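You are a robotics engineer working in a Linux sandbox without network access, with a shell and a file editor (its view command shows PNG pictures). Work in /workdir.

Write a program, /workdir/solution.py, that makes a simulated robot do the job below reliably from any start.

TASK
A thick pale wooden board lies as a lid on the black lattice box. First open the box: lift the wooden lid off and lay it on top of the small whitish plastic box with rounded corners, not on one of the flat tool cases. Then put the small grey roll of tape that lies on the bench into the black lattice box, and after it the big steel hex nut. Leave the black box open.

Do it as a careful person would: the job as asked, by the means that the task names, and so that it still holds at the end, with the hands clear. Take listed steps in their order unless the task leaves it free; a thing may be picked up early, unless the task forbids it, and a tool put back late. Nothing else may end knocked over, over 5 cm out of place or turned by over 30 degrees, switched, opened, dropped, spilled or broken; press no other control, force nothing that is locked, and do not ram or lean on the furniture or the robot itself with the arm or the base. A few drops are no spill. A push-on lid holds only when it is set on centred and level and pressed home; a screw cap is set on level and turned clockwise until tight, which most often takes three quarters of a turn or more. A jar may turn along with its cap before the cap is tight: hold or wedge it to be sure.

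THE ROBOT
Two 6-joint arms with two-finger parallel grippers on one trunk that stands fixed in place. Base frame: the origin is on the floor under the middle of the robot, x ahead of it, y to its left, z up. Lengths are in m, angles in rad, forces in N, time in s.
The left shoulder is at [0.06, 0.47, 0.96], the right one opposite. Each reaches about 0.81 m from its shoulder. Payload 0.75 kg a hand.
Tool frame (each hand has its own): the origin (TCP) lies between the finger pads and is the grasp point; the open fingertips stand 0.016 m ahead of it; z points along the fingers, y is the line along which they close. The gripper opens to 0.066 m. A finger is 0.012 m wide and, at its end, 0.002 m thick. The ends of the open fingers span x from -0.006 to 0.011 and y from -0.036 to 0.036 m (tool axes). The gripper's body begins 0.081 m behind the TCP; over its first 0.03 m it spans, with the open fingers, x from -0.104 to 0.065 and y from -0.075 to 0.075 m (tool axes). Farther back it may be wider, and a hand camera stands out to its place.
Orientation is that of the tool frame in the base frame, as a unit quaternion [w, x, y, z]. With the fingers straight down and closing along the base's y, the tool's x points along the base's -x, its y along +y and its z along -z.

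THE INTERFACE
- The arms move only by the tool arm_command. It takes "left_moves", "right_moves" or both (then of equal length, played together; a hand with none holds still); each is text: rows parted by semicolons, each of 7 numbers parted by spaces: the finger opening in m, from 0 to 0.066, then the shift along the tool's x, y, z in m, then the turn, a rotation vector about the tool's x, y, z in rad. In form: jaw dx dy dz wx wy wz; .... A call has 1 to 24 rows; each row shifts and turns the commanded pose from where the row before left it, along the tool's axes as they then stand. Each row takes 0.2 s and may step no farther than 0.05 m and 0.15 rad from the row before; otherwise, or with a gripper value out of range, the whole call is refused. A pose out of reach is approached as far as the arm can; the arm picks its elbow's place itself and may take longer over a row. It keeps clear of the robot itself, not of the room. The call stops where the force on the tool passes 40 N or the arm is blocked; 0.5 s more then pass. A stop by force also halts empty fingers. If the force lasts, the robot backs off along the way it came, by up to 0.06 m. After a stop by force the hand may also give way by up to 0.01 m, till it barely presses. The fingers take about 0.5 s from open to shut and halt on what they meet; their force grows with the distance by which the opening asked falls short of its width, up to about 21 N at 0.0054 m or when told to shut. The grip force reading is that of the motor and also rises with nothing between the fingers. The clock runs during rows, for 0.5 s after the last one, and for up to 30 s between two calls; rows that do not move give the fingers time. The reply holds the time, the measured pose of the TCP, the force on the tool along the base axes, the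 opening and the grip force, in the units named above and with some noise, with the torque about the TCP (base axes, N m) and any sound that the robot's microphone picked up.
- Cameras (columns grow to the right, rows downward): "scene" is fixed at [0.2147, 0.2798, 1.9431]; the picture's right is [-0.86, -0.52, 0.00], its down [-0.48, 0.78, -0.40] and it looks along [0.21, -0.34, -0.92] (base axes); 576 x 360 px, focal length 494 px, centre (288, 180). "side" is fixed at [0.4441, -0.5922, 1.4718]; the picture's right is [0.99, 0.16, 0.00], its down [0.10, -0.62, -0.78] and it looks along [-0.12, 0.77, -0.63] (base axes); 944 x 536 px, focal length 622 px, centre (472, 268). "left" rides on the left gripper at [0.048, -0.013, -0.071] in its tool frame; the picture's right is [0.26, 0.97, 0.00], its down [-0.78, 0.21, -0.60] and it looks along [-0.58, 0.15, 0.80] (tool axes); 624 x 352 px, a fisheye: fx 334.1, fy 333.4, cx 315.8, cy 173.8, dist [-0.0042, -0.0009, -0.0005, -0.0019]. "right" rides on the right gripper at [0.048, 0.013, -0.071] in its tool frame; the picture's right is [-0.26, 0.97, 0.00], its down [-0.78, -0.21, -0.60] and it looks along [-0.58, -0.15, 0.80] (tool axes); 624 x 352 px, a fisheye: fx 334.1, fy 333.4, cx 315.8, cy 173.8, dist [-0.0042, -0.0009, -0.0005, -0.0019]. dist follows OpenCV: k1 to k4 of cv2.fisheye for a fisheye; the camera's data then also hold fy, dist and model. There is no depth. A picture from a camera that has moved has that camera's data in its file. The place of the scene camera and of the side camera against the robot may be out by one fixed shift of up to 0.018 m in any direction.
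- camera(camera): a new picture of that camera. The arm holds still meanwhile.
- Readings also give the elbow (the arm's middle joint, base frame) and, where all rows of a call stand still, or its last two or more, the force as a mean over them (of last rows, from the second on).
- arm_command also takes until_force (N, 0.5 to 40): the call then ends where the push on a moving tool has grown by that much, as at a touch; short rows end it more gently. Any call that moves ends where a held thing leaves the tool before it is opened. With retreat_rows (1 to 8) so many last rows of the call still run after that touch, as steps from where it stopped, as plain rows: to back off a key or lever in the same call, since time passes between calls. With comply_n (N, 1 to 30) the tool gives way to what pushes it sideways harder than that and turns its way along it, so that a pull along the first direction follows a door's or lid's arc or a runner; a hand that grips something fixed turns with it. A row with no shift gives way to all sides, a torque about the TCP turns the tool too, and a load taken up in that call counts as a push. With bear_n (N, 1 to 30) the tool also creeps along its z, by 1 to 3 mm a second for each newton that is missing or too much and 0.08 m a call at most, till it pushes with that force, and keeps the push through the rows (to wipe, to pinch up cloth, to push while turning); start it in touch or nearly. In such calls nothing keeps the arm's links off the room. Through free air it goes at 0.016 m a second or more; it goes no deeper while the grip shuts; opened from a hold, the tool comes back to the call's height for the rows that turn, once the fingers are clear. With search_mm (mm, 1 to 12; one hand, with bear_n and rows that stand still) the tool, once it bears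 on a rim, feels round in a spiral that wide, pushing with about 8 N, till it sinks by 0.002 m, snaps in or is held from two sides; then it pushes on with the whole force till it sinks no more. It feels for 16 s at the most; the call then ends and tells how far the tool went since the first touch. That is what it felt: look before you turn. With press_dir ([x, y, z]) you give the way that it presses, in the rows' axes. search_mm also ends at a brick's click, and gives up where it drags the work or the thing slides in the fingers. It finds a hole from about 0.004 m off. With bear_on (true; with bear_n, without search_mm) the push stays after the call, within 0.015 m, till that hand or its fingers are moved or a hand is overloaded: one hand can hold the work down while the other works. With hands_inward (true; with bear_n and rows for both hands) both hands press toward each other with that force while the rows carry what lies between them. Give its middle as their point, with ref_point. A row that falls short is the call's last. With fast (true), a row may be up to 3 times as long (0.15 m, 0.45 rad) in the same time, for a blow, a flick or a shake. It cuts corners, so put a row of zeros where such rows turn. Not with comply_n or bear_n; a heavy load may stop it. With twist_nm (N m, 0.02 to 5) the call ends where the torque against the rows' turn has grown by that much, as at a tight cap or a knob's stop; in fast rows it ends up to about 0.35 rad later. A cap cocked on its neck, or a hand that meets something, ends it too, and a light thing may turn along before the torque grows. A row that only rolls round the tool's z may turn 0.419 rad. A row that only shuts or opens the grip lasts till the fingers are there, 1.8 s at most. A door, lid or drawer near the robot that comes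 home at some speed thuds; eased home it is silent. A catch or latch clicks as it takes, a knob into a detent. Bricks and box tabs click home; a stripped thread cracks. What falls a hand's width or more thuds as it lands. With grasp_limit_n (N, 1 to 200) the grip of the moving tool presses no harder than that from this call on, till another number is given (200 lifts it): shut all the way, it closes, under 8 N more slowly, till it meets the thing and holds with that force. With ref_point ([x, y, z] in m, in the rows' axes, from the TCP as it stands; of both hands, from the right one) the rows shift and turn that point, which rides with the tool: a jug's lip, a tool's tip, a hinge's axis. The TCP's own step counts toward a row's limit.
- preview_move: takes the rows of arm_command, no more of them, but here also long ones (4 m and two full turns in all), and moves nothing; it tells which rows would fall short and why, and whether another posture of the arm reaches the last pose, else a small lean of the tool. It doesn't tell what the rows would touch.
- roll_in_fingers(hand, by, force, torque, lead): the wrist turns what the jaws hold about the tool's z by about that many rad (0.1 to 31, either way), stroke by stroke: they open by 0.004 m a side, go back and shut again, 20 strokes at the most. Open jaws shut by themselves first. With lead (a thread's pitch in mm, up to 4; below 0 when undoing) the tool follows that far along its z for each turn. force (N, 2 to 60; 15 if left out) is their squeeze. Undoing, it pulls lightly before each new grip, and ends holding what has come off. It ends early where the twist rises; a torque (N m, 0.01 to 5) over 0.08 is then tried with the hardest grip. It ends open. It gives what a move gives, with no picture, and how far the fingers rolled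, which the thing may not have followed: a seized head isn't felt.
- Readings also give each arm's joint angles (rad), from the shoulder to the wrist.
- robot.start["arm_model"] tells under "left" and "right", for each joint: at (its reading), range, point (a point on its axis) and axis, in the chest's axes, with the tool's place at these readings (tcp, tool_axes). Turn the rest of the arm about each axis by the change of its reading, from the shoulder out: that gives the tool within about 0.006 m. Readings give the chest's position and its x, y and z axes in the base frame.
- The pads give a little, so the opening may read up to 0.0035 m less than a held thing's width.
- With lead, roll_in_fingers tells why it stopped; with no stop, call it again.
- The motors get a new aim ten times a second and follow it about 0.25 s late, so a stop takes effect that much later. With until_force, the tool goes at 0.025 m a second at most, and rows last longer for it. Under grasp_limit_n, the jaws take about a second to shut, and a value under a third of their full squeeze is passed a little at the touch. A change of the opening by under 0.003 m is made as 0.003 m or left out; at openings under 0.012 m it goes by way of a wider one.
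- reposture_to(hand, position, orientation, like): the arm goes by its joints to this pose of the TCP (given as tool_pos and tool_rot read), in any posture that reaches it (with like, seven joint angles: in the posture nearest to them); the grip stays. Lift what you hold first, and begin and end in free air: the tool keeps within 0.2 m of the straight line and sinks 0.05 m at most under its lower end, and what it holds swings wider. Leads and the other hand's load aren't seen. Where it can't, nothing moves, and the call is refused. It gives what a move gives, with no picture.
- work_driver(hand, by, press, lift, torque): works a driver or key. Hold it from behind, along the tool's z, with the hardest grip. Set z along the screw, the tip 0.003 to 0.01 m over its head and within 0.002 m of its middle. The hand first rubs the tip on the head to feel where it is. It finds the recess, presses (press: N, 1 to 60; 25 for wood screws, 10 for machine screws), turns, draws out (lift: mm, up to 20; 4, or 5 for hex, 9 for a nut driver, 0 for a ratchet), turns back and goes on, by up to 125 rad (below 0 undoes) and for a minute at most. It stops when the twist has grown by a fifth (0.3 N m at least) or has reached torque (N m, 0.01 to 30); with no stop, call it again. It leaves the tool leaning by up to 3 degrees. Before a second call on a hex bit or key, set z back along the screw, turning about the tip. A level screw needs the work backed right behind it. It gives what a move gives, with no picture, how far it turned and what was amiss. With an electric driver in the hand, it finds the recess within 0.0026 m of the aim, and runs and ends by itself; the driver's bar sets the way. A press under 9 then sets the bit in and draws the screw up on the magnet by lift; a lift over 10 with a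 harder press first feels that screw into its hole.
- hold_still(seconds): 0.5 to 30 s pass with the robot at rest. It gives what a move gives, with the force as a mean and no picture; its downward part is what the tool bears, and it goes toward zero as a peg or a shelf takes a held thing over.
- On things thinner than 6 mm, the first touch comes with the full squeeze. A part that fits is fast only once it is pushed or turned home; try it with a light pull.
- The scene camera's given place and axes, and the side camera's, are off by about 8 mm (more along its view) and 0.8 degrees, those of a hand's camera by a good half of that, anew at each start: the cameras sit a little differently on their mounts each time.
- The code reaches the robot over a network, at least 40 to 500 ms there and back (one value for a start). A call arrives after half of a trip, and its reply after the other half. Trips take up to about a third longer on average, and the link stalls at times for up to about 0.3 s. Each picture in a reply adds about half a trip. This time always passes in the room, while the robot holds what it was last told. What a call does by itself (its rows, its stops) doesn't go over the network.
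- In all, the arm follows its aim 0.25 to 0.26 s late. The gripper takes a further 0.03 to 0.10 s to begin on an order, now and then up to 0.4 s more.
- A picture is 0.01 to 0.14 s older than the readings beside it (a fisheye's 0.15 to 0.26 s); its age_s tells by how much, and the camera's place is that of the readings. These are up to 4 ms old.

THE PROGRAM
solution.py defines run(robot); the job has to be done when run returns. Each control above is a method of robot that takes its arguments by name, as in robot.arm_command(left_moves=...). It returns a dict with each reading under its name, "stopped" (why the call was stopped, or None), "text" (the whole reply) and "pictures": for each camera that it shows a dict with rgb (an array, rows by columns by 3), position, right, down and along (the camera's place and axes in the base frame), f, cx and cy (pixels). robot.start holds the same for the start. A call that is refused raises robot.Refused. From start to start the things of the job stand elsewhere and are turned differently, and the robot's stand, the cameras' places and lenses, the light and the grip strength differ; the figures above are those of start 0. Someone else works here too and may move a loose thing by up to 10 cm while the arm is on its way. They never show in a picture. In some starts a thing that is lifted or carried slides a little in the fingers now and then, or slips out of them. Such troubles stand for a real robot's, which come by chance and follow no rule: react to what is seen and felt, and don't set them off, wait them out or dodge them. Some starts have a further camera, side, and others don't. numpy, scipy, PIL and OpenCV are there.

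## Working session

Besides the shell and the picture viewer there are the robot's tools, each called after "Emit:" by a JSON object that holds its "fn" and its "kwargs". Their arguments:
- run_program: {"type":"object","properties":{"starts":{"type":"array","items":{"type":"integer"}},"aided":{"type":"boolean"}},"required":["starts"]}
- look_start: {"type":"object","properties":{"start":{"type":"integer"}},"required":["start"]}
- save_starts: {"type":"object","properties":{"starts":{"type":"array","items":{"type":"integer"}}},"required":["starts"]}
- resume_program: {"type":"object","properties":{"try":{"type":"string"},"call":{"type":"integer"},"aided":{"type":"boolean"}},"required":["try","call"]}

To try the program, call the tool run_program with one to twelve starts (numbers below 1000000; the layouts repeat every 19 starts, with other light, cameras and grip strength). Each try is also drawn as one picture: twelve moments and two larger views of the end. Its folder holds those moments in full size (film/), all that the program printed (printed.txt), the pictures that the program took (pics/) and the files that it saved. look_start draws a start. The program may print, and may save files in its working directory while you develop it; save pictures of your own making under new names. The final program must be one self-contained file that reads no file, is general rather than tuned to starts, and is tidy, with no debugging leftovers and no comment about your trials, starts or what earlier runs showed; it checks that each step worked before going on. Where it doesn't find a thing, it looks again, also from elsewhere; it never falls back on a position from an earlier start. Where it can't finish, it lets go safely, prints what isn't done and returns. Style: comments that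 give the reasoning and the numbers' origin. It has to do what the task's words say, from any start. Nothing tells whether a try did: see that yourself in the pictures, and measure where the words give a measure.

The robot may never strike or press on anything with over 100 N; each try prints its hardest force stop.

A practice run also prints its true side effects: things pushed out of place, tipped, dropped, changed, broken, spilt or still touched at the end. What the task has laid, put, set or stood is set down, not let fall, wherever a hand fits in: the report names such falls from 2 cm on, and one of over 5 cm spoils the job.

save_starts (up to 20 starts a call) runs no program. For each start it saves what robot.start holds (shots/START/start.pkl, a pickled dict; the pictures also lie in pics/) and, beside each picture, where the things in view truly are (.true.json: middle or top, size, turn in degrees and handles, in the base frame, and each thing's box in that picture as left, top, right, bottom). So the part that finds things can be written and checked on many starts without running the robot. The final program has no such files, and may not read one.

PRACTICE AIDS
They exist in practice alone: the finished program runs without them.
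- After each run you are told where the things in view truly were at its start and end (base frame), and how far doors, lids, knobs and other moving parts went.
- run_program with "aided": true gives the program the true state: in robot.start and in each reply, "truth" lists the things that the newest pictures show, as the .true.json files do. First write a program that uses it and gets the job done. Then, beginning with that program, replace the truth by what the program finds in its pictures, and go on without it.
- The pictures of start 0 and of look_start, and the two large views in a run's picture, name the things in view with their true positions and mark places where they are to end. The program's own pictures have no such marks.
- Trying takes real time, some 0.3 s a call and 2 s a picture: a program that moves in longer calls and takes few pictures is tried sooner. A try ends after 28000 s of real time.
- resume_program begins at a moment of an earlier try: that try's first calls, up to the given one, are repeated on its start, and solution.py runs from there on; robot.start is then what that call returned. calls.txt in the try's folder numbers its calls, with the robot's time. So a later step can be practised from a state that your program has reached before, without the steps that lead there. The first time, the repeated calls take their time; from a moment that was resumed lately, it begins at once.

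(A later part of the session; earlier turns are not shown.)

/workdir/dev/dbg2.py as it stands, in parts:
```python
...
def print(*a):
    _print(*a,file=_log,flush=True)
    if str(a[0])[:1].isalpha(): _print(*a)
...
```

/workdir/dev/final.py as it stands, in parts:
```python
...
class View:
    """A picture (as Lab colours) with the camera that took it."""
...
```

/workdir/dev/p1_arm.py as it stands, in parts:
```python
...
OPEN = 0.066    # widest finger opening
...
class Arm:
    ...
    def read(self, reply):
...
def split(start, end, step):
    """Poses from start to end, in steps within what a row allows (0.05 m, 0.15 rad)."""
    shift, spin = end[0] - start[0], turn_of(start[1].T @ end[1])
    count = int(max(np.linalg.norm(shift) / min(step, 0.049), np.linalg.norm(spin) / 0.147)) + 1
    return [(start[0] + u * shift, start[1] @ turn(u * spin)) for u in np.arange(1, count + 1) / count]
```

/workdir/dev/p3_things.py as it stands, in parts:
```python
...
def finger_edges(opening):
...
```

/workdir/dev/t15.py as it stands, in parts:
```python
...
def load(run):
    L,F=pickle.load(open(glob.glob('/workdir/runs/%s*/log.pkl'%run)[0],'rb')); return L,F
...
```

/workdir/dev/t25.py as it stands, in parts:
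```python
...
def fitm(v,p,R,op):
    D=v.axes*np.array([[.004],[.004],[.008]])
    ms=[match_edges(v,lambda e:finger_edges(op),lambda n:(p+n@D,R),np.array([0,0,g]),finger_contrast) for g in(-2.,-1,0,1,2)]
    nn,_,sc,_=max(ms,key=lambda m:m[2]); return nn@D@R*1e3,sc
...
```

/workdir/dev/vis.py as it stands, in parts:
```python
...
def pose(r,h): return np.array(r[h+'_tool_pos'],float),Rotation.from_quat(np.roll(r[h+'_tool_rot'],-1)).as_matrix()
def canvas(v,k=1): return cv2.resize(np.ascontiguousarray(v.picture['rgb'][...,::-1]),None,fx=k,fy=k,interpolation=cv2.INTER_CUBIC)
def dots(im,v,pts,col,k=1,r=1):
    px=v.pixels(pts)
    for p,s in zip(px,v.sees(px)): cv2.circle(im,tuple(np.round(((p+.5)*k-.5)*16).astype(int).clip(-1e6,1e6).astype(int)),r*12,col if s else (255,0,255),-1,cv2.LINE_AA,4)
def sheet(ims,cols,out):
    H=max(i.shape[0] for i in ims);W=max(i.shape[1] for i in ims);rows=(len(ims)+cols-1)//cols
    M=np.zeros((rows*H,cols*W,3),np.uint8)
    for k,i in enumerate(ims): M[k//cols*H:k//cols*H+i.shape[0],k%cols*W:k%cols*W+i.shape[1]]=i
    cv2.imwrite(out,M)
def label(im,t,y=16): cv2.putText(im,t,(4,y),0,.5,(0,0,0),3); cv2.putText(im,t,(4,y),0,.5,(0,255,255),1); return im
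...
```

```bash
cd /workdir/dev; cat p4_plan.py; cat dbg2.py; cat mk.sh; cat ov.py; cat s.py
```

```text
# ---------------------------------------------------------------- room for the hand

def surface(low, high, spacing=0.012):
    """Points over the faces of a box."""
    lines = [np.linspace(a, b, int((b - a) / spacing) + 2) for a, b in zip(low, high)]
    grid = np.stack(np.meshgrid(*lines), -1).reshape(-1, 3)
    return grid[np.any((grid == low) | (grid == high), axis=1)]


# The right gripper in tool axes, within the bounds given for it: finger rail, motor and wrist, the
# big camera and the small one. The left gripper is its mirror image.
RIGHT_BODY = np.concatenate([surface([-0.022, -0.075, -0.105], [0.022, 0.075, -0.078]),
                             surface([-0.035, -0.035, -0.22], [0.035, 0.035, -0.105], 0.025),
                             surface([-0.104, -0.025, -0.14], [-0.06, 0.025, -0.083], 0.015),
                             surface([-0.06, -0.015, -0.13], [-0.022, 0.015, -0.1], 0.015),
                             surface([0.03, 0.002, -0.09], [0.065, 0.024, -0.066])])
LEFT_BODY = RIGHT_BODY * [1, -1, 1]
PAD = np.array([0.004, 0.0, 0.0])   # middle of the pads, in tool axes


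def finger(opening, sign, count=13):
    corners = finger_corners(opening, sign)
    return np.concatenate([np.linspace(corners[tip], corners[root], count)
                           for tip, root in ((0, 2), (0, 4), (1, 3), (1, 5))])


def fingers(opening):
    return np.r_[finger(opening, 1), finger(opening, -1)]


def room(points, boxes):
    """Least distance from the points to the boxes (middle, axes, half size); below 0 inside one."""
    least = 1.0
    for place, axes, half in boxes:
        out = np.abs((points - place) @ axes) - half
        least = min(least, (np.linalg.norm(np.maximum(out, 0), axis=1) + np.minimum(out.max(1), 0)).min())
    return least


def short(value, wanted):
    return max(wanted - value, 0.0)


def solids(*things):
    return [(t.place, t.axes, t.kind.half) for t in things if t is not None]


def walls(box):
    """The four walls of the open black box, which are 0.005 m thick."""
    return [(box.place + box.axes @ (sign * np.array(middle)), box.axes, np.array(half)) for sign in (1, -1)
            for middle, half in (([0.099, 0, 0], [0.004, 0.07, 0.045]), ([0, 0.069, 0], [0.1, 0.004, 0.045]))]


def beyond(axes, *places):
    """Cost of these places for the left arm: none in easy reach, 1 or more out of reach."""
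    return sum((not inverse("left", place, axes)[1]) + short(EASY_STRETCH, stretch("left", place, axes))
               for place in places)


def search(rate, low, high, count=500):
    """The plan that costs least, of those that rate(numbers) gives for numbers between low and high.

    Many random tries are followed by closer ones round the best. None if all are out of reach.
    """
    random = np.random.default_rng(0)
    tries, ranked = random.uniform(low, high, (count, len(low))), []
    for width in (0.1, 0.05, 0.03, 0.015, 0.007, 0):
        ranked = sorted(ranked + [(*rate(*numbers), numbers) for numbers in tries], key=lambda r: r[0])[:12]
        tries = np.repeat([r[2] for r in ranked], count // 36, 0)
        tries = np.clip(tries + width * np.subtract(high, low) * random.standard_normal(tries.shape), low, high)
    return ranked[0][1] if ranked[0][0] < 1 else None


# ---------------------------------------------------------------- plans (costs are in m, or worth so many)

def plan_push(lid, along):
    """The way on which both open fingers of the left hand push the lid along: (travel, TCP, axes).

    Two contacts side by side keep the lid square. A steep finger hooks best, so the hand leans no
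    more than the reach asks for. It comes upright as it pushes, so that the elbow stands still.
    """
    outward, across = np.arctan2(-along[1], -along[0]), np.cross(UP, along)
    pair = [finger(OPEN, sign, 61) for sign in (1, -1)]

    def touching(tilt, lean, aside, dip):
        axes = turn(lean * along) @ tool_axes(outward, tilt)
        top = dip + np.mean([(points @ axes[2]).min() for points in pair])
        for _ in range(3):
            under = [points[points @ axes[2] <= top] @ axes.T for points in pair]
            touches = [points[np.argmax(points @ along)] for points in under]
            line = touches[0] - touches[1]
            axes = turn(UP * np.arctan(line @ along / (line @ across))) @ axes
        place = lid.place - board.half[1] * along + aside * across - np.mean(touches, 0)
        return np.r_[place[:2], lid.place[2] + board.half[2] - top], axes

    def rate(tilt, lean, aside, dip):
        place, axes = touching(tilt, lean, aside, dip)
        return (beyond(axes, place, place - 0.06 * axes[:, 2]) + 0.05 * tilt + 0.04 * abs(lean) + 20 * aside**2
                + 0.8 * (0.022 - dip) + short(room(place + LEFT_BODY @ axes.T, solids(lid)), 0.01)), (tilt, lean, aside, dip)

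    numbers = search(rate, [0.3, -0.25, -0.02, 0.015], [0.8, 0.25, 0.02, 0.022], 200)
    if numbers is None:
        return None
    way, span = [], stretch("left", *touching(*numbers))
    for tilt in numbers[0] + np.arange(0.1, -0.65, -0.005):
        place, axes = touching(tilt, *numbers[1:])
        wrist = place - HAND * axes[:, 2] - SHOULDER["left"]
        travel = -wrist @ along - np.sqrt(max((wrist @ along)**2 - wrist @ wrist + span**2, 0))
        way.append((travel, place + travel * along, axes))
    return way


def pinch_axes(azimuth, droop):
    """Fingers above and below the lid. They droop a little, so that the rail clears the clutter."""
    return tool_axes(azimuth, np.pi / 2 - droop, np.pi / 2)


def heading(axes):
    """Azimuth in which the fingers point."""
    return np.arctan2(axes[1, 2], axes[0, 2])


def plan_pinch(lid, box, others, laying):
    """Pose of the hand round the lid's overhang, and the level step that leads in to it.

    The fingers point at the lid's middle. Its weight prises them apart by the ratio of that lever
    to the length of pad on the lid (0.032 m at most), so they go in as far as the box lets them.
    The lid should come to lie square to the bench when the hand has turned to the azimuth of laying.
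    """
    tips = fingers(OPEN)
    hand = np.r_[LEFT_BODY, tips]

    def rate(azimuth, droop, lever, slant):
        axes, ahead = pinch_axes(azimuth, droop), unit(azimuth)
        place = lid.place - (lever + TIP) * ahead - axes @ PAD
        depth = (board.half[:2] / np.maximum(np.abs(ahead @ lid.axes)[:2], 1e-6)).min() - lever
        # The way in begins where the fingers are clear of the lid's outline.
        inward = unit(azimuth + slant)
        outside = (np.abs((place + tips @ axes.T - lid.place - np.arange(0, 0.1, 0.002)[:, None, None] * inward) @ lid.axes)
                   - board.half)[..., :2].max(2).min(1) > 0.018
        step = (0.002 * np.argmax(outside) if outside.any() else 0.2) * inward
        swept = np.concatenate([place - u * step + hand @ axes.T for u in (0, 0.5, 1)])
        return (beyond(axes, place, place - step, place + 0.1 * UP)
                + 0.01 * lever / np.clip(depth, 0.001, 0.032) + 0.3 * short(depth, 0.034)
                + 3 * short(room(swept, solids(box)), 0.009) + short(room(swept, solids(*others)), 0.014)
                + 3 * short(room(place + LEFT_BODY @ axes.T, solids(lid)), 0.01)
                + 0.5 * short(LIFTING - 0.04, leverage(place, axes)) + 0.03 * droop + 0.005 * abs(slant)
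                + 0.006 * abs(np.sin(2 * (lid.yaw + laying - azimuth)))), (place, axes, step)

    return search(rate, [-1.8, 0.1, 0.041, -0.8], [0.4, 0.2, 0.08, 0.8], 500)


LIFTING = 0.47


def leverage(place, axes):
    wrist = (place - HAND * axes[:, 2] - SHOULDER["left"])[:2]
    return (wrist + 0.11 * axes[:2, 2]) @ wrist / np.linalg.norm(wrist)


def plan_laying(hold, stand, box, smalls):
    """Pose of the hand that lays the lid (hold: its pose in tool axes) on the white box.

    The lower finger has to stay beside the white box, which keeps the lid a little off its middle;
    the lid's own middle must stay well within the flat of the top, 0.104 by 0.074 m.
    Tall cartons line the back and the right end of the bench, so the lid juts out that way as
    little as it can. It is also kept from the black box and the small things, to leave room there.
    """
    columns = [(place, axes, half + 0.2 * UP) for place, axes, half in solids(box, *smalls)]
    outline = along_edges(BOARD[:4], np.roll(BOARD[:4], -1, 0), 0.008)[0] @ hold.axes.T + hold.place
    # The lower finger opens down past the rim of the white box's own lid; a touch would drag that box along.
    lower, skirt = finger(OPEN, -1), [(stand.place, stand.axes, np.array([0.067, 0.052, 0.2]))]
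    clutter = BENCH + 0.036     # rags, gloves and tools lie no higher

    def rate(azimuth, droop, x, y):
        level, axes = pinch_axes(azimuth, 0), pinch_axes(azimuth, droop)
        place = stand.place + stand.axes @ [x, y, white.half[2] + board.half[2]] - level @ hold.place
        lid, body = place + outline @ level.T, place + LEFT_BODY @ axes.T
        jut = (lid - stand.place) * [1, -1, 0]
        return (beyond(axes, place, place - 0.06 * unit(azimuth)) + beyond(level, place + 0.07 * UP)
                + np.hypot(x, y) + 3 * short(min(0.052 - abs(x), 0.037 - abs(y)), 0.018)
                + 5 * short(room(place + lower @ axes.T, skirt), 0.006)
                + 0.4 * short(0.062, jut[:, 0].max()) + 0.6 * short(0.088, jut[:, 1].max())
                + 3 * short(room(np.r_[body, body - 0.04 * unit(azimuth)], solids(box, *smalls)), 0.008)
                + short(body[:, 2].min(), clutter + 0.008) + 0.03 * droop + 0.4 * short(0.55, stretch("left", place, axes))
                + 3 * short(room(lid, columns[:1]), 0.014)
                + sum(weight * short(room(lid, [column]), 0.035)
                      for column, weight in zip(columns, (0.2, 0.3, 1.2)))), (place, axes)

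    return search(rate, [-1.6, 0.06, -0.04, -0.03], [0.6, 0.14, 0.04, 0.03], 700)


def room_by_tape(points, roll):
    """Least distance from the points to the tape's wall, which is 0.01 m thick at a radius of 0.025 m."""
    local = points - roll.place
    return room(np.c_[np.hypot(*local.T[:2]) - 0.025, local[:, 2]], [(0, np.eye(2), [0.005, tape.half[2]])])


def plan_grip(thing, boxes, cluttered):
    """Pose of the left hand on the tape (by its wall) or the nut (across two flats), and the opening.

    The choice is for room round the hand on its way in, an upright hand, and bare bench under
    the fingers; cluttered(points) tells what share of some places is not bare.
    """
    # One finger goes down the tape's hole, so the hand aims near its top. The nut is 0.026 m across.
    opening, radius, height, deepest, most = ((0.034, 0.023, 0.013, 0.018, 0.6) if thing.kind is tape
                                              else (0.044, 0, 0, 0.004, 0.8))
    hand = np.r_[LEFT_BODY, fingers(opening)]
    swept = np.concatenate([hand - back * UP for back in (0, 0.03, 0.06, 0.1)])
    tips = np.r_[finger(opening, 1, 31), finger(opening, -1, 31)]

    def rate(azimuth, side, tilt, lean, share):
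        closing = unit(azimuth)
        spot = thing.place + np.sign(side) * radius * closing + height * UP
        axes = turn(tilt * closing) @ np.c_[np.cross(closing, -UP), closing, -UP] @ turn([lean, 0, 0])
        # The tips end this far beyond that spot; slanting ones have a lower corner.
        ahead = (share * deepest - 0.004 * abs(np.sin(tilt)) - 0.012 * abs(lean)) / np.cos(tilt)
        place = spot - axes @ (PAD + (TIP - ahead) * UP)
        if thing.kind is tape:
            awkward = 2.5 * short(room_by_tape(place + tips @ axes.T, thing), 0.006)
        else:
            # Pads that meet the nut's flats a little askew turn it square as they shut.
            askew = abs((azimuth - thing.yaw) % (np.pi / 3) - np.pi / 6)
            awkward = 0.02 * askew + 0.1 * short(0.25, askew)
        clear = min(room(place + swept @ axes.T, boxes), (place + LEFT_BODY @ axes.T)[:, 2].min() - BENCH - 0.012)
        return (beyond(axes, place + 0.01 * UP) + 3 * short(clear, 0.007) + 0.7 * short(clear, 0.02)
                + 0.012 * abs(tilt) + 0.05 * abs(lean) + awkward + 0.02 * (1 - share)
                + 0.008 * short(1.6, abs(inverse("left", place, axes)[0][5]))
                + 0.012 * cluttered(spot - height * UP + np.outer([-1.1, -0.8, -0.5, 0.5, 0.8, 1.1], opening * closing))
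                ), (place, axes, opening)

    return search(rate, [-np.pi, -1, -most, -0.27, 0.6 if thing.kind is tape else 1], [np.pi, 1, most, 0.27, 1], 1500)


def plan_setting(hold, gripped, opening, box, boxes):
    """Pose of the left hand that stands what it holds on the floor of the black box.

    The hand keeps the slant that it gripped with where there is room, so that the thing lands flat.
    """
    hand = np.r_[LEFT_BODY, fingers(opening), hold.corners()]
    floor = box.place[2] - basket.half[2] + FLOOR

    def rate(x, y, spin, tip_x, tip_y):
        axes = turn([tip_x, tip_y, 0]) @ turn(spin * UP) @ gripped
        place = box.place + box.axes @ [x, y, 0] - axes @ hold.place
        place[2] = floor - (hold.corners() @ axes[2]).min()
        clear = room(place + hand @ axes.T, walls(box) + boxes)
        # The tape goes toward one end, which leaves the other for the nut.
        return (beyond(axes, place + 0.01 * UP) + 3 * short(clear, 0.008) + short(clear, 0.016)
                + (0.03 if hold.kind is tape else 0.015) * np.hypot(tip_x, tip_y)
                + 0.003 * abs(inverse("left", place, axes)[0][5]) - (hold.kind is tape) * 0.15 * abs(x)), (place, axes)

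    return search(rate, [-0.055, -0.025, -np.pi, -0.6, -0.6], [0.055, 0.025, np.pi, 0.6, 0.6], 900)

import pickle,sys
np.set_printoptions(precision=4,suppress=True,linewidth=220)
_print=print
def print(*a):
    _print(*a,file=_log,flush=True)
    if str(a[0])[:1].isalpha(): _print(*a)
class Rec:
    def __init__(s,robot):
        s.r=robot; s.start=robot.start; s.Refused=robot.Refused; s.log=[('start',{},robot.start)]; s.fits=[]; s.T={}
    def __getattr__(s,n):
        def f(**kw):
            try: r=getattr(s.r,n)(**kw)
            except s.Refused as x: print('  EXTRA refused',n,x); raise
            s.log.append((n,dict(kw,tag=_who()),r))
            for t in r.get('truth') or []: s.T[t['name']]=t
            if n=='camera':
                r['pictures'][kw['camera']]['index']=len(s.log)-1
                print('  [%d] %s %s'%(len(s.log)-1,kw['camera'],_who()),*['%s %s/%.0f/%d'%(k,np.round(np.array(s.T[v]['centre'])*1000).astype(int),s.T[v]['yaw'],s.T[v]['tilt']) for k,v in _N.items() if v in s.T and s.T[v]!=_last.get(v) and (v not in _last or any(s.T[v][q]!=_last[v][q] for q in('centre','yaw','tilt')))]); _last.update(s.T)
            else:
                for k in r:
                    if k not in s.start and k not in('truth','taken') and 'joints allow' not in k and 'mean force' not in k and 'stops so far' not in k: print('  EXTRA',k,str(r[k])[:150])
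            return r
        return f
_N={'board':'shelf board','black box':'plastic basket','white box':'screw assortment box','tape':'tape roll','nut':'hex nut'}; _last={}
def _who():
    f=sys._getframe(1)
    while f:
        if isinstance(f.f_locals.get('self'),Job) and f.f_code.co_name not in('scene','overview','spot'): return f.f_code.co_name
        f=f.f_back
    return ''
def _tell(view,t,what,kind=None):
    tr=_R.T.get(_N[t.kind.name]); e=''
    if tr: e='true err %s yaw %.0f'%(np.round((t.place-tr['centre'])*1000).astype(int),np.degrees((t.yaw-np.radians(tr['yaw'])-(t.kind is nut)*np.pi/6+t.kind.period/2)%(t.kind.period or 1e-9)-t.kind.period/2))
    print('      %s %s %s yaw %.0f tilt %.0f score %.2f share %.2f'%(what,t.kind.name,np.round(t.place*1000).astype(int),np.degrees(t.yaw),np.degrees(np.arccos(min(t.axes[2,2],1))),t.score,t.share),e)
    k=kind or t.kind; pts=t.place+k.edges((view.eye-t.place)@t.axes)[0]@t.axes.T; px=view.pixels(pts)
    _R.fits.append((view.picture.get('index'),t.kind.name,t.score,px,view.sees(px),view.eye,np.packbits(view.clear),t.place,t.axes))
_fit,_locate,_move,_grip,_run=fit,locate,Arm.follow,Arm.grip,run
def fit(view,guess,*a):
    t=_fit(view,guess,*a)
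    if sys._getframe(1).f_code.co_name!='locate': _tell(view,t,'fit %s'%np.round((t.place-guess.place)*1000).astype(int))
    return t
_me,_measure,_lastfit=match_edges,Hand.measure,[]
def match_edges(*a):
    m=_me(*a); _lastfit.append((m,a)); return m
def _ms(h,view,thing,shift,sure,kind=None):
    p=h.place; _lastfit.clear(); t=_measure(h,view,thing,shift,sure,kind); (n,_,sc,sh),a=max(_lastfit,key=lambda x:(x[0][2]-.3)*x[0][3]-.002*x[0][0]@x[0][0]); q=h.q; h.q=h.q-(h.offset-_ms.o.get(h.side,0)); _ms.o[h.side]=h.offset
    _tell(view,Thing(thing.kind,*a[2](n),sc,sh),'measure |n|%.1f %s off %s step %s as'%(np.linalg.norm(n),t and np.round((t.place-thing.place)*1000).astype(int)[:2],np.degrees(h.offset).round(1),np.round((h.place-p)*1000).astype(int)),kind); h.q=q; return t
_ms.o={}; Hand.measure=_ms
def locate(view,*a,**k):
    r=_locate(view,*a,**k); o=[t for t in r if np.linalg.norm(t.place[:2]-r[0].place[:2])>.02][:1]
    _tell(view,r[0],'locate(next %.2f)'%(o[0].score if o else 0)); return r
def _m(a,*st,**k):
    ok=_move(a,*st,**k); r=a.reply
    print('%6.1f %-9s'%(r['clock'],_who()[:9]),a.side[0],np.round(a.place*1000).astype(int),'err',np.round((a.place-a.goal[0])*1000).astype(int),'rot %.1f'%np.degrees(np.linalg.norm(turn_of(a.axes@a.goal[1].T))),'F',np.round(r[a.side+'_wrist_force']).astype(int),'jaw',a.opening,'q2 %.2f'%a.q[2]); return ok
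def _g(a,jaw,**k):
    ok=_grip(a,jaw,**k); print('%6.1f grip'%a.reply['clock'],jaw,np.round(a.place*1000).astype(int),'opening',a.opening,'force',a.reply[a.side+'_grip_force']); return ok
Arm.follow,Arm.grip=_m,_g
_rp=Arm.reposture
def _r(a,*p):
    ok=_rp(a,*p); print('%6.1f reposture'%a.reply['clock'],'err',np.round((a.place-p[0])*1000).astype(int),'q',a.q.round(2),a.reply['stopped']); return ok
Arm.reposture=_r
def run(robot):
    global _R,_log
    _log=open('log.txt','w'); _last.clear(); _ms.o.clear()
    _R=Rec(robot)
    try: _run(_R)
    finally: pickle.dump((_R.log,_R.fits),open('log.pkl','wb'))
#!/bin/sh
cd /workdir/dev; cat p1_arm.py p2_see.py p3_things.py p4_plan.py p5_job.py > final.py
if [ "$1" = final ]; then cp final.py ../solution.py; else cat final.py dbg2.py > ../solution.py; fi
python -m py_compile ../solution.py && wc -l final.py
# overlays: python ov.py run [indices or camera/tag filters]
import pickle,sys,cv2,numpy as np,glob
L,F=pickle.load(open(glob.glob('/workdir/runs/%s*/log.pkl'%sys.argv[1])[0],'rb')); ims=[]; sel=sys.argv[2:]
for i,(n,kw,r) in enumerate(L):
    if n!='camera' or (sel and not(str(i) in sel or kw['camera'] in sel or kw['tag'] in sel or kw['camera']+':'+kw['tag'] in sel)): continue
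    im=r['pictures'][kw['camera']]['rgb'][...,::-1].copy(); txt='%d %s'%(i,kw['tag'])
    for f in F:
        if f[0]!=i: continue
        txt+=' %.2f'%f[2]
        for p,s in zip(f[3],f[4]): cv2.circle(im,tuple(np.clip(np.round(p*16),-1e6,1e6).astype(int)),10,(0,255,0) if s else (255,0,255),-1,cv2.LINE_AA,4)
    cv2.putText(im,txt,(4,16),0,.5,(0,0,0),3); cv2.putText(im,txt,(4,16),0,.5,(0,255,255),1); ims.append(cv2.copyMakeBorder(im,0,360-im.shape[0],0,624-im.shape[1],0))
c=min(3,len(ims)); ims+=[ims[0]*0]*(-len(ims)%c)
cv2.imwrite('/workdir/dev/m1.png',np.vstack([np.hstack(ims[k:k+c]) for k in range(0,len(ims),c)]))
# short summary of runs: python s.py 026
import glob,sys,re
for d in sorted(glob.glob('/workdir/runs/%s*'%sys.argv[1])):
    L=open(d+'/log.txt').read().splitlines(); print('==',d.split('/')[-1],len(L))
    for l in L:
        if re.search(r'^[A-Za-z]|EXTRA|None|Error|grip 0 ',l) : print('   ',l[:170])
```

```bash
cd /workdir/dev; python ov.py 031_start111 91 93 146 148; ls ../runs/031_start111 ../runs/031_start111/film
```

```text
../runs/031_start111:
calls.txt
film
film.png
log.pkl
log.txt
pics
printed.txt
solution.py

../runs/031_start111/film:
00_0s.png
01_34s.png
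02_60s.png
03_87s.png
04_105s.png
05_139s.png
06_170s.png
07_234s.png
08_283s.png
09_374s.png
10_424s.png
11_462s.png
```

View /workdir/dev/m1.png

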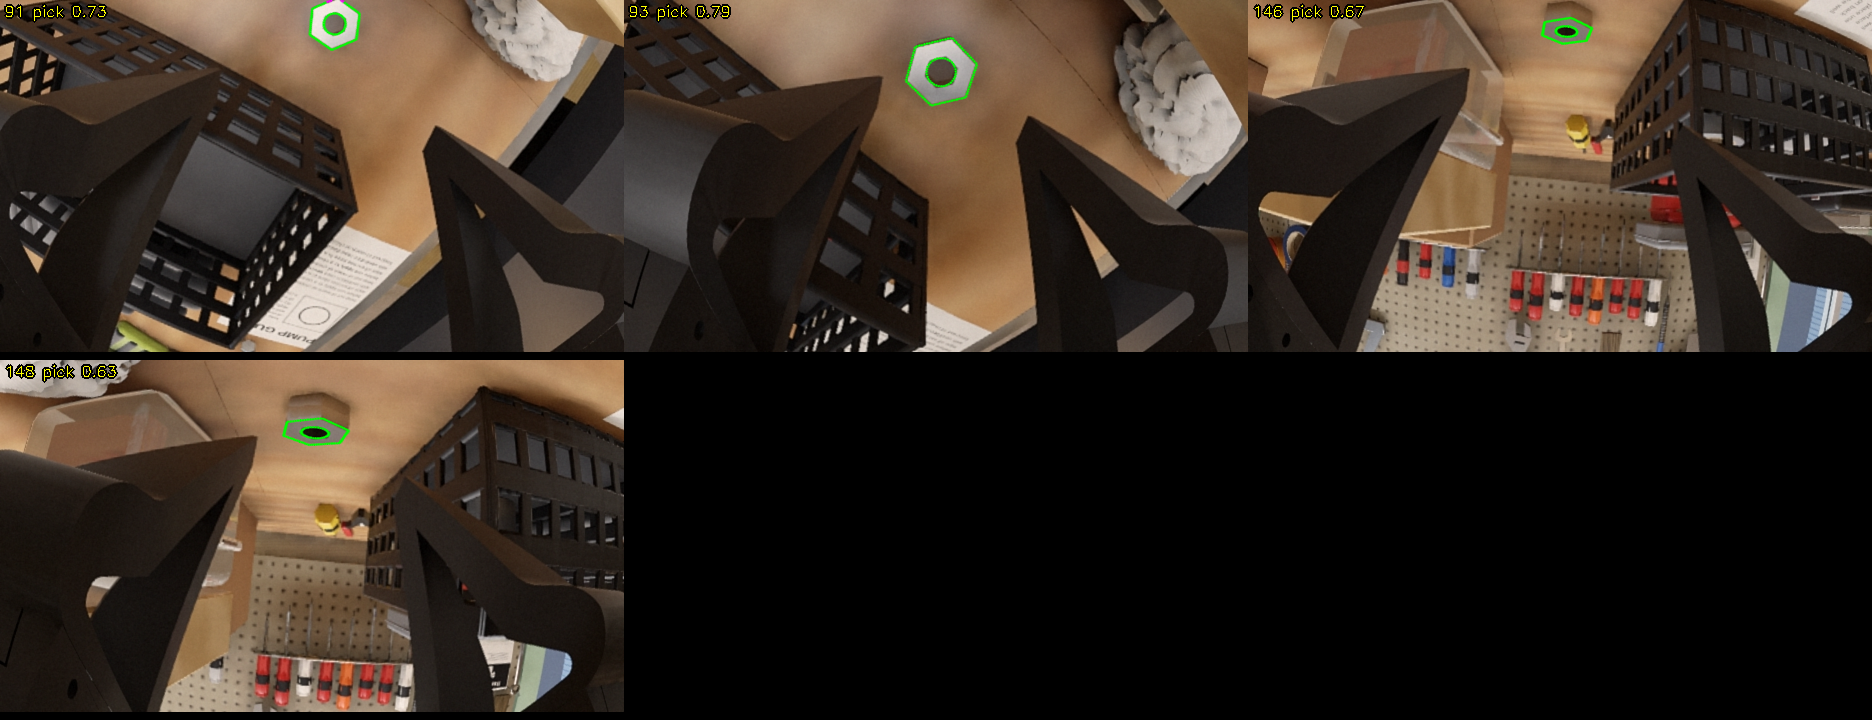

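```bash
cd /workdir/dev; cat vis.py | head -60; cat t25.py; cat ../runs/031_start111/printed.txt | tail -20
```

```text
import pickle,json,glob,sys
for f in ('p1_arm.py','p2_see.py'): exec(open('/workdir/dev/'+f).read())
np.set_printoptions(precision=4,suppress=True,linewidth=200)
rad=np.radians
def start(s): return pickle.load(open(f'/workdir/shots/{s}/start.pkl','rb'))
def true_start(s):
    th={}
    for f in glob.glob(f'/workdir/shots/{s}/pics/*.true.json'):
        for t in json.load(open(f))['things']: th[t['name']]=t
    return th
def pose(r,h): return np.array(r[h+'_tool_pos'],float),Rotation.from_quat(np.roll(r[h+'_tool_rot'],-1)).as_matrix()
def canvas(v,k=1): return cv2.resize(np.ascontiguousarray(v.picture['rgb'][...,::-1]),None,fx=k,fy=k,interpolation=cv2.INTER_CUBIC)
def dots(im,v,pts,col,k=1,r=1):
    px=v.pixels(pts)
    for p,s in zip(px,v.sees(px)): cv2.circle(im,tuple(np.round(((p+.5)*k-.5)*16).astype(int).clip(-1e6,1e6).astype(int)),r*12,col if s else (255,0,255),-1,cv2.LINE_AA,4)
def sheet(ims,cols,out):
    H=max(i.shape[0] for i in ims);W=max(i.shape[1] for i in ims);rows=(len(ims)+cols-1)//cols
    M=np.zeros((rows*H,cols*W,3),np.uint8)
    for k,i in enumerate(ims): M[k//cols*H:k//cols*H+i.shape[0],k%cols*W:k%cols*W+i.shape[1]]=i
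    cv2.imwrite(out,M)
def label(im,t,y=16): cv2.putText(im,t,(4,y),0,.5,(0,0,0),3); cv2.putText(im,t,(4,y),0,.5,(0,255,255),1); return im
exec(open('/workdir/dev/p3_things.py').read())
class Eye:
    def __init__(s,st,h):
        v=View(st['pictures'][h]); p,R=pose(st,h)
        n,_,s.sc,_=match_edges(v,lambda e:finger_edges(st[h+'_opening']),lambda n:(p+R@n*.004,R),np.zeros(3),dark_inside); n=n*.004
        s.shift=n; s.mount=R.T@(v.eye-p); s.turn=v.axes@R
    def view(s,pic,opening=.066):
        v=View(pic); R=v.axes.T@s.turn; p=v.eye-R@s.mount; v.eye=v.eye-R@s.shift; v.pivot=p; v.tool=R
        for sg in(1,-1): v.cover(p+finger_corners(opening,sg)@R.T)
        return v
def tpose(t): return np.array(t['centre'],float),turn([0,0,rad(t['yaw'])])
def pics(L,cam):
    last=L[0][2]; T={t['name']:t for t in last.get('truth',[])}
    for i,(n,kw,r) in enumerate(L):
        if 'left_tool_pos' in r: last=r
        for t in r.get('truth') or []: T[t['name']]=t
        if n=='camera' and kw['camera']==cam: yield i,kw.get('tag',''),r['pictures'][cam],last,dict(T)
exec(open('/workdir/dev/vis.py').read())
def finger_contrast(inside,outside): return np.maximum(outside[...,0]-np.maximum(inside[...,0],40),0)
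def fitm(v,p,R,op):
    D=v.axes*np.array([[.004],[.004],[.008]])
    ms=[match_edges(v,lambda e:finger_edges(op),lambda n:(p+n@D,R),np.array([0,0,g]),finger_contrast) for g in(-2.,-1,0,1,2)]
    nn,_,sc,_=max(ms,key=lambda m:m[2]); return nn@D@R*1e3,sc
if __name__=='__main__':
  ims=[]
  for d in sorted(sum((glob.glob('/workdir/runs/%s*'%a) for a in sys.argv[1:]),[])):
    L,F=pickle.load(open(d+'/log.pkl','rb')); out=[]; last=L[0][2]; best=None
    for i,(n,kw,r) in enumerate(L):
        if 'left_tool_pos' in r: last=r
        if (i==0 or (n=='camera' and kw['camera']=='left')) and last['left_opening']>OPEN-.002:
            v=View(r['pictures']['left']); p,R=pose(last,'left')
            best=v.lab if best is None else np.maximum(best,v.lab); v.lab=best
            out.append((i,*fitm(v,p,R,last['left_opening']))); keep=v,p,R
    print(d.split('/')[-1],' '.join('%d:(%.1f %.1f %.1f|%.2f)'%(i,*n,s) for i,n,s in out[:3]+out[4:5]+out[-1:]))
    v,p,R=keep; im=cv2.cvtColor((v.lab[...,0]*2.55).astype(np.uint8),8); dots(im,v,p+(finger_edges(.066)[0]+out[-1][1]/1000)@R.T,(0,0,255)); ims.append(label(im[40:,130:580].copy(),d[-12:]))
  sheet(ims,4,'/workdir/dev/m1.png')
Not done: the nut did not come to lie in the black box
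```

```bash
cd /workdir/dev; cat > t26.py <<'E'
exec(open('/workdir/dev/vis.py').read())
import io
d=glob.glob('/workdir/runs/%s*'%sys.argv[1])[0]
L,F=pickle.load(open(d+'/log.pkl','rb')); last=L[0][2]; ims=[]
exec(open('/workdir/dev/t25.py').read().split("if __name__")[0].split('\n',1)[1])
best=None;k=0
for i,(n,kw,r) in enumerate(L):
    if 'left_tool_pos' in r: last=r
    if (i==0 or (n=='camera' and kw['camera']=='left')):
        v=View(r['pictures']['left']); p,R=pose(last,'left')
        if k<2 and last['left_opening']>OPEN-.002:
            best=v.lab if best is None else np.maximum(best,v.lab); w=copy.copy(v); w.lab=best; sh,sc=fitm(w,p,R,last['left_opening']); k+=1; print('mount shift',sh,sc)
        if str(i) in sys.argv[2:]:
            print(i,'own fit',fitm(v,p,R,last['left_opening']),last['left_opening'])
            im=canvas(v,2); dots(im,v,p+(finger_edges(last['left_opening'])[0]+sh/1000)@R.T,(0,0,255),2)
            dots(im,v,p+(np.array([[.004,0,0],[.004,0,.016],[.004,0,.03],[.004,0,.056]])+sh/1000)@R.T,(0,255,0),2,3)
            ims.append(label(im,str(i)))
sheet(ims,2,'/workdir/dev/m1.png')
E
python t26.py 031_start111 91 93 146 148
```

```text
mount shift [2.9904 2.1435 5.0525] 0.4216754508740974
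mount shift [ 0.8217  1.1456 12.7893] 0.5401775475704309
91 own fit (array([ 6.4975, -2.633 , -4.7635]), np.float64(0.284099867849639)) 0.0658
93 own fit (array([ 5.1703, -0.4696,  0.3959]), np.float64(0.3596441095525568)) 0.0437
146 own fit (array([3.8101, 2.3914, 6.6999]), np.float64(0.22188683712121213)) 0.0655
148 own fit (array([3.1328, 2.4506, 7.1781]), np.float64(0.2871131029996005)) 0.0444
```

View /workdir/dev/m1.png

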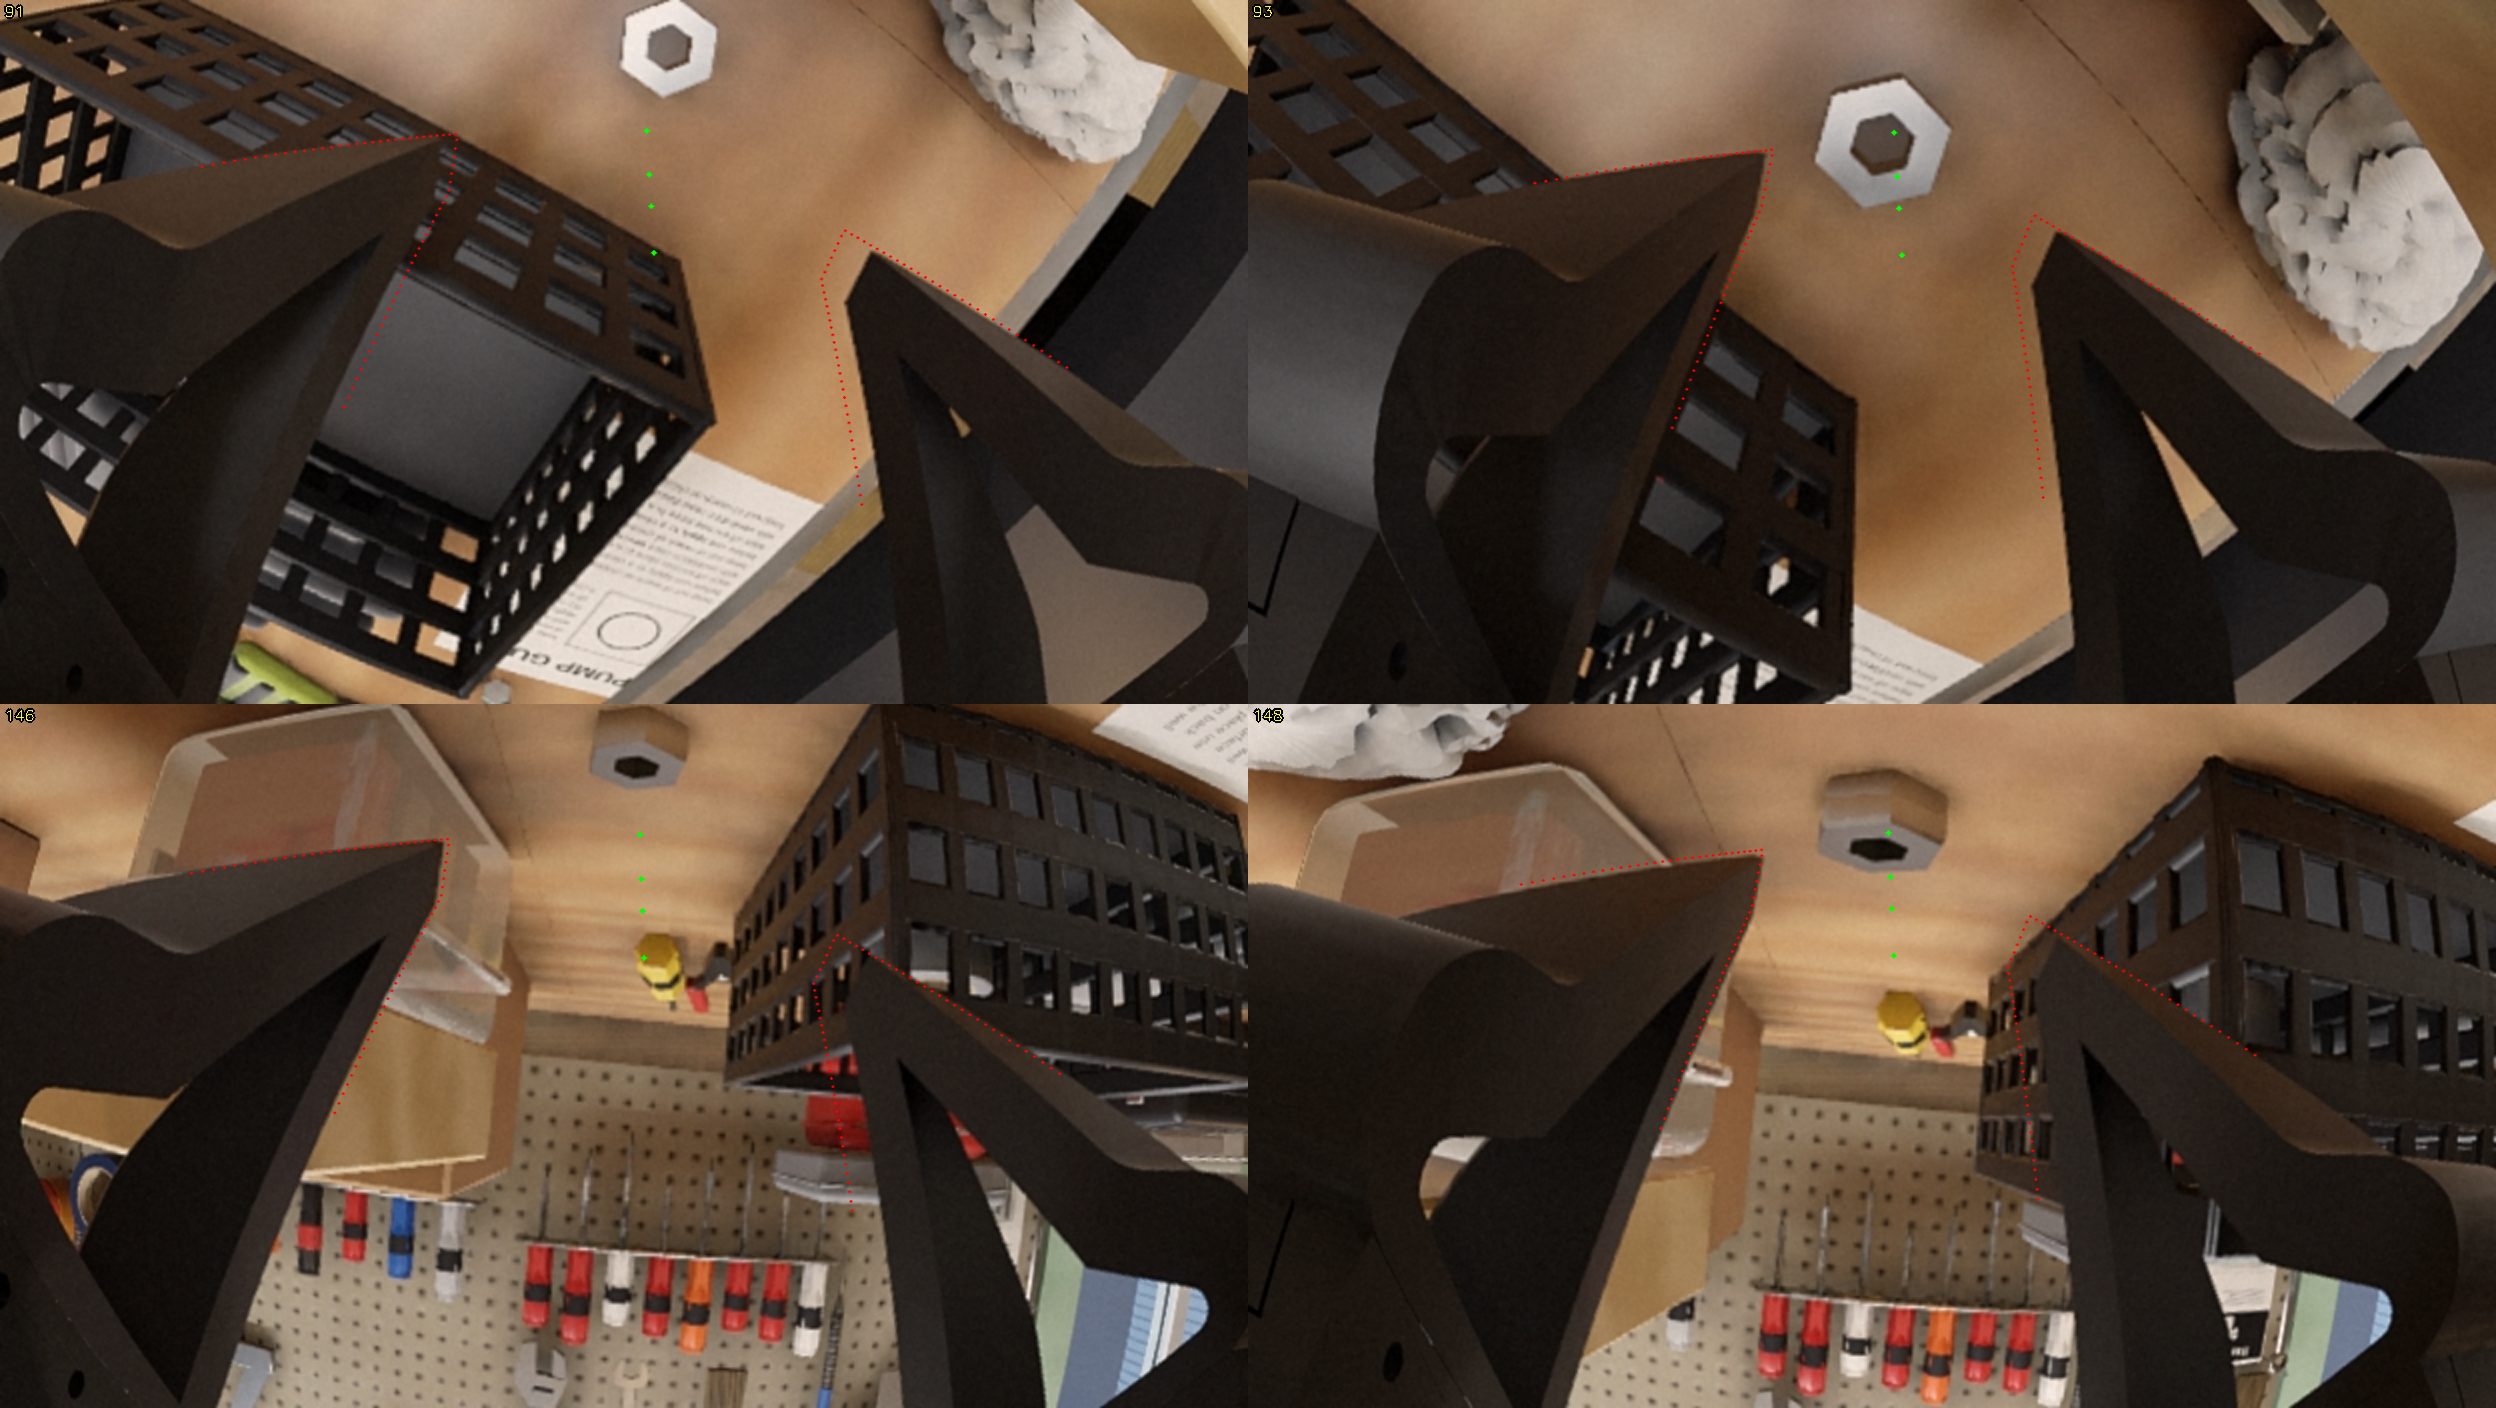

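```bash
cd /workdir/dev; grep -n "\] left" ../runs/031_start111/log.txt | head -8; python t26.py 031_start111 0 $(grep "\] left" ../runs/031_start111/log.txt | head -3 | sed 's/.*\[\([0-9]*\)\] left.*/\1/')
```

```text
11:  [7] left slide_lid
30:  [20] left pinch_lid
33:  [22] left pinch_lid
36:  [24] left pinch_lid
96:  [68] left pick
99:  [70] left pick
107:  [77] left set_in tape [513 196 934]/71/88
115:  [84] left look_into tape [519 199 831]/71/90
mount shift [2.9904 2.1435 5.0525] 0.4216754508740974
0 own fit (array([2.9904, 2.1435, 5.0525]), np.float64(0.4216754508740974)) 0.0661
mount shift [ 0.8217  1.1456 12.7893] 0.5401775475704309
7 own fit (array([ 0.8685,  1.3146, 12.8917]), np.float64(0.4030344991972952)) 0.0661
20 own fit (array([4.2199, 1.8078, 4.71  ]), np.float64(0.3244721094767253)) 0.0661
22 own fit (array([ 6.7197, -0.988 , -2.3211]), np.float64(0.34436370387221826)) 0.0661
```

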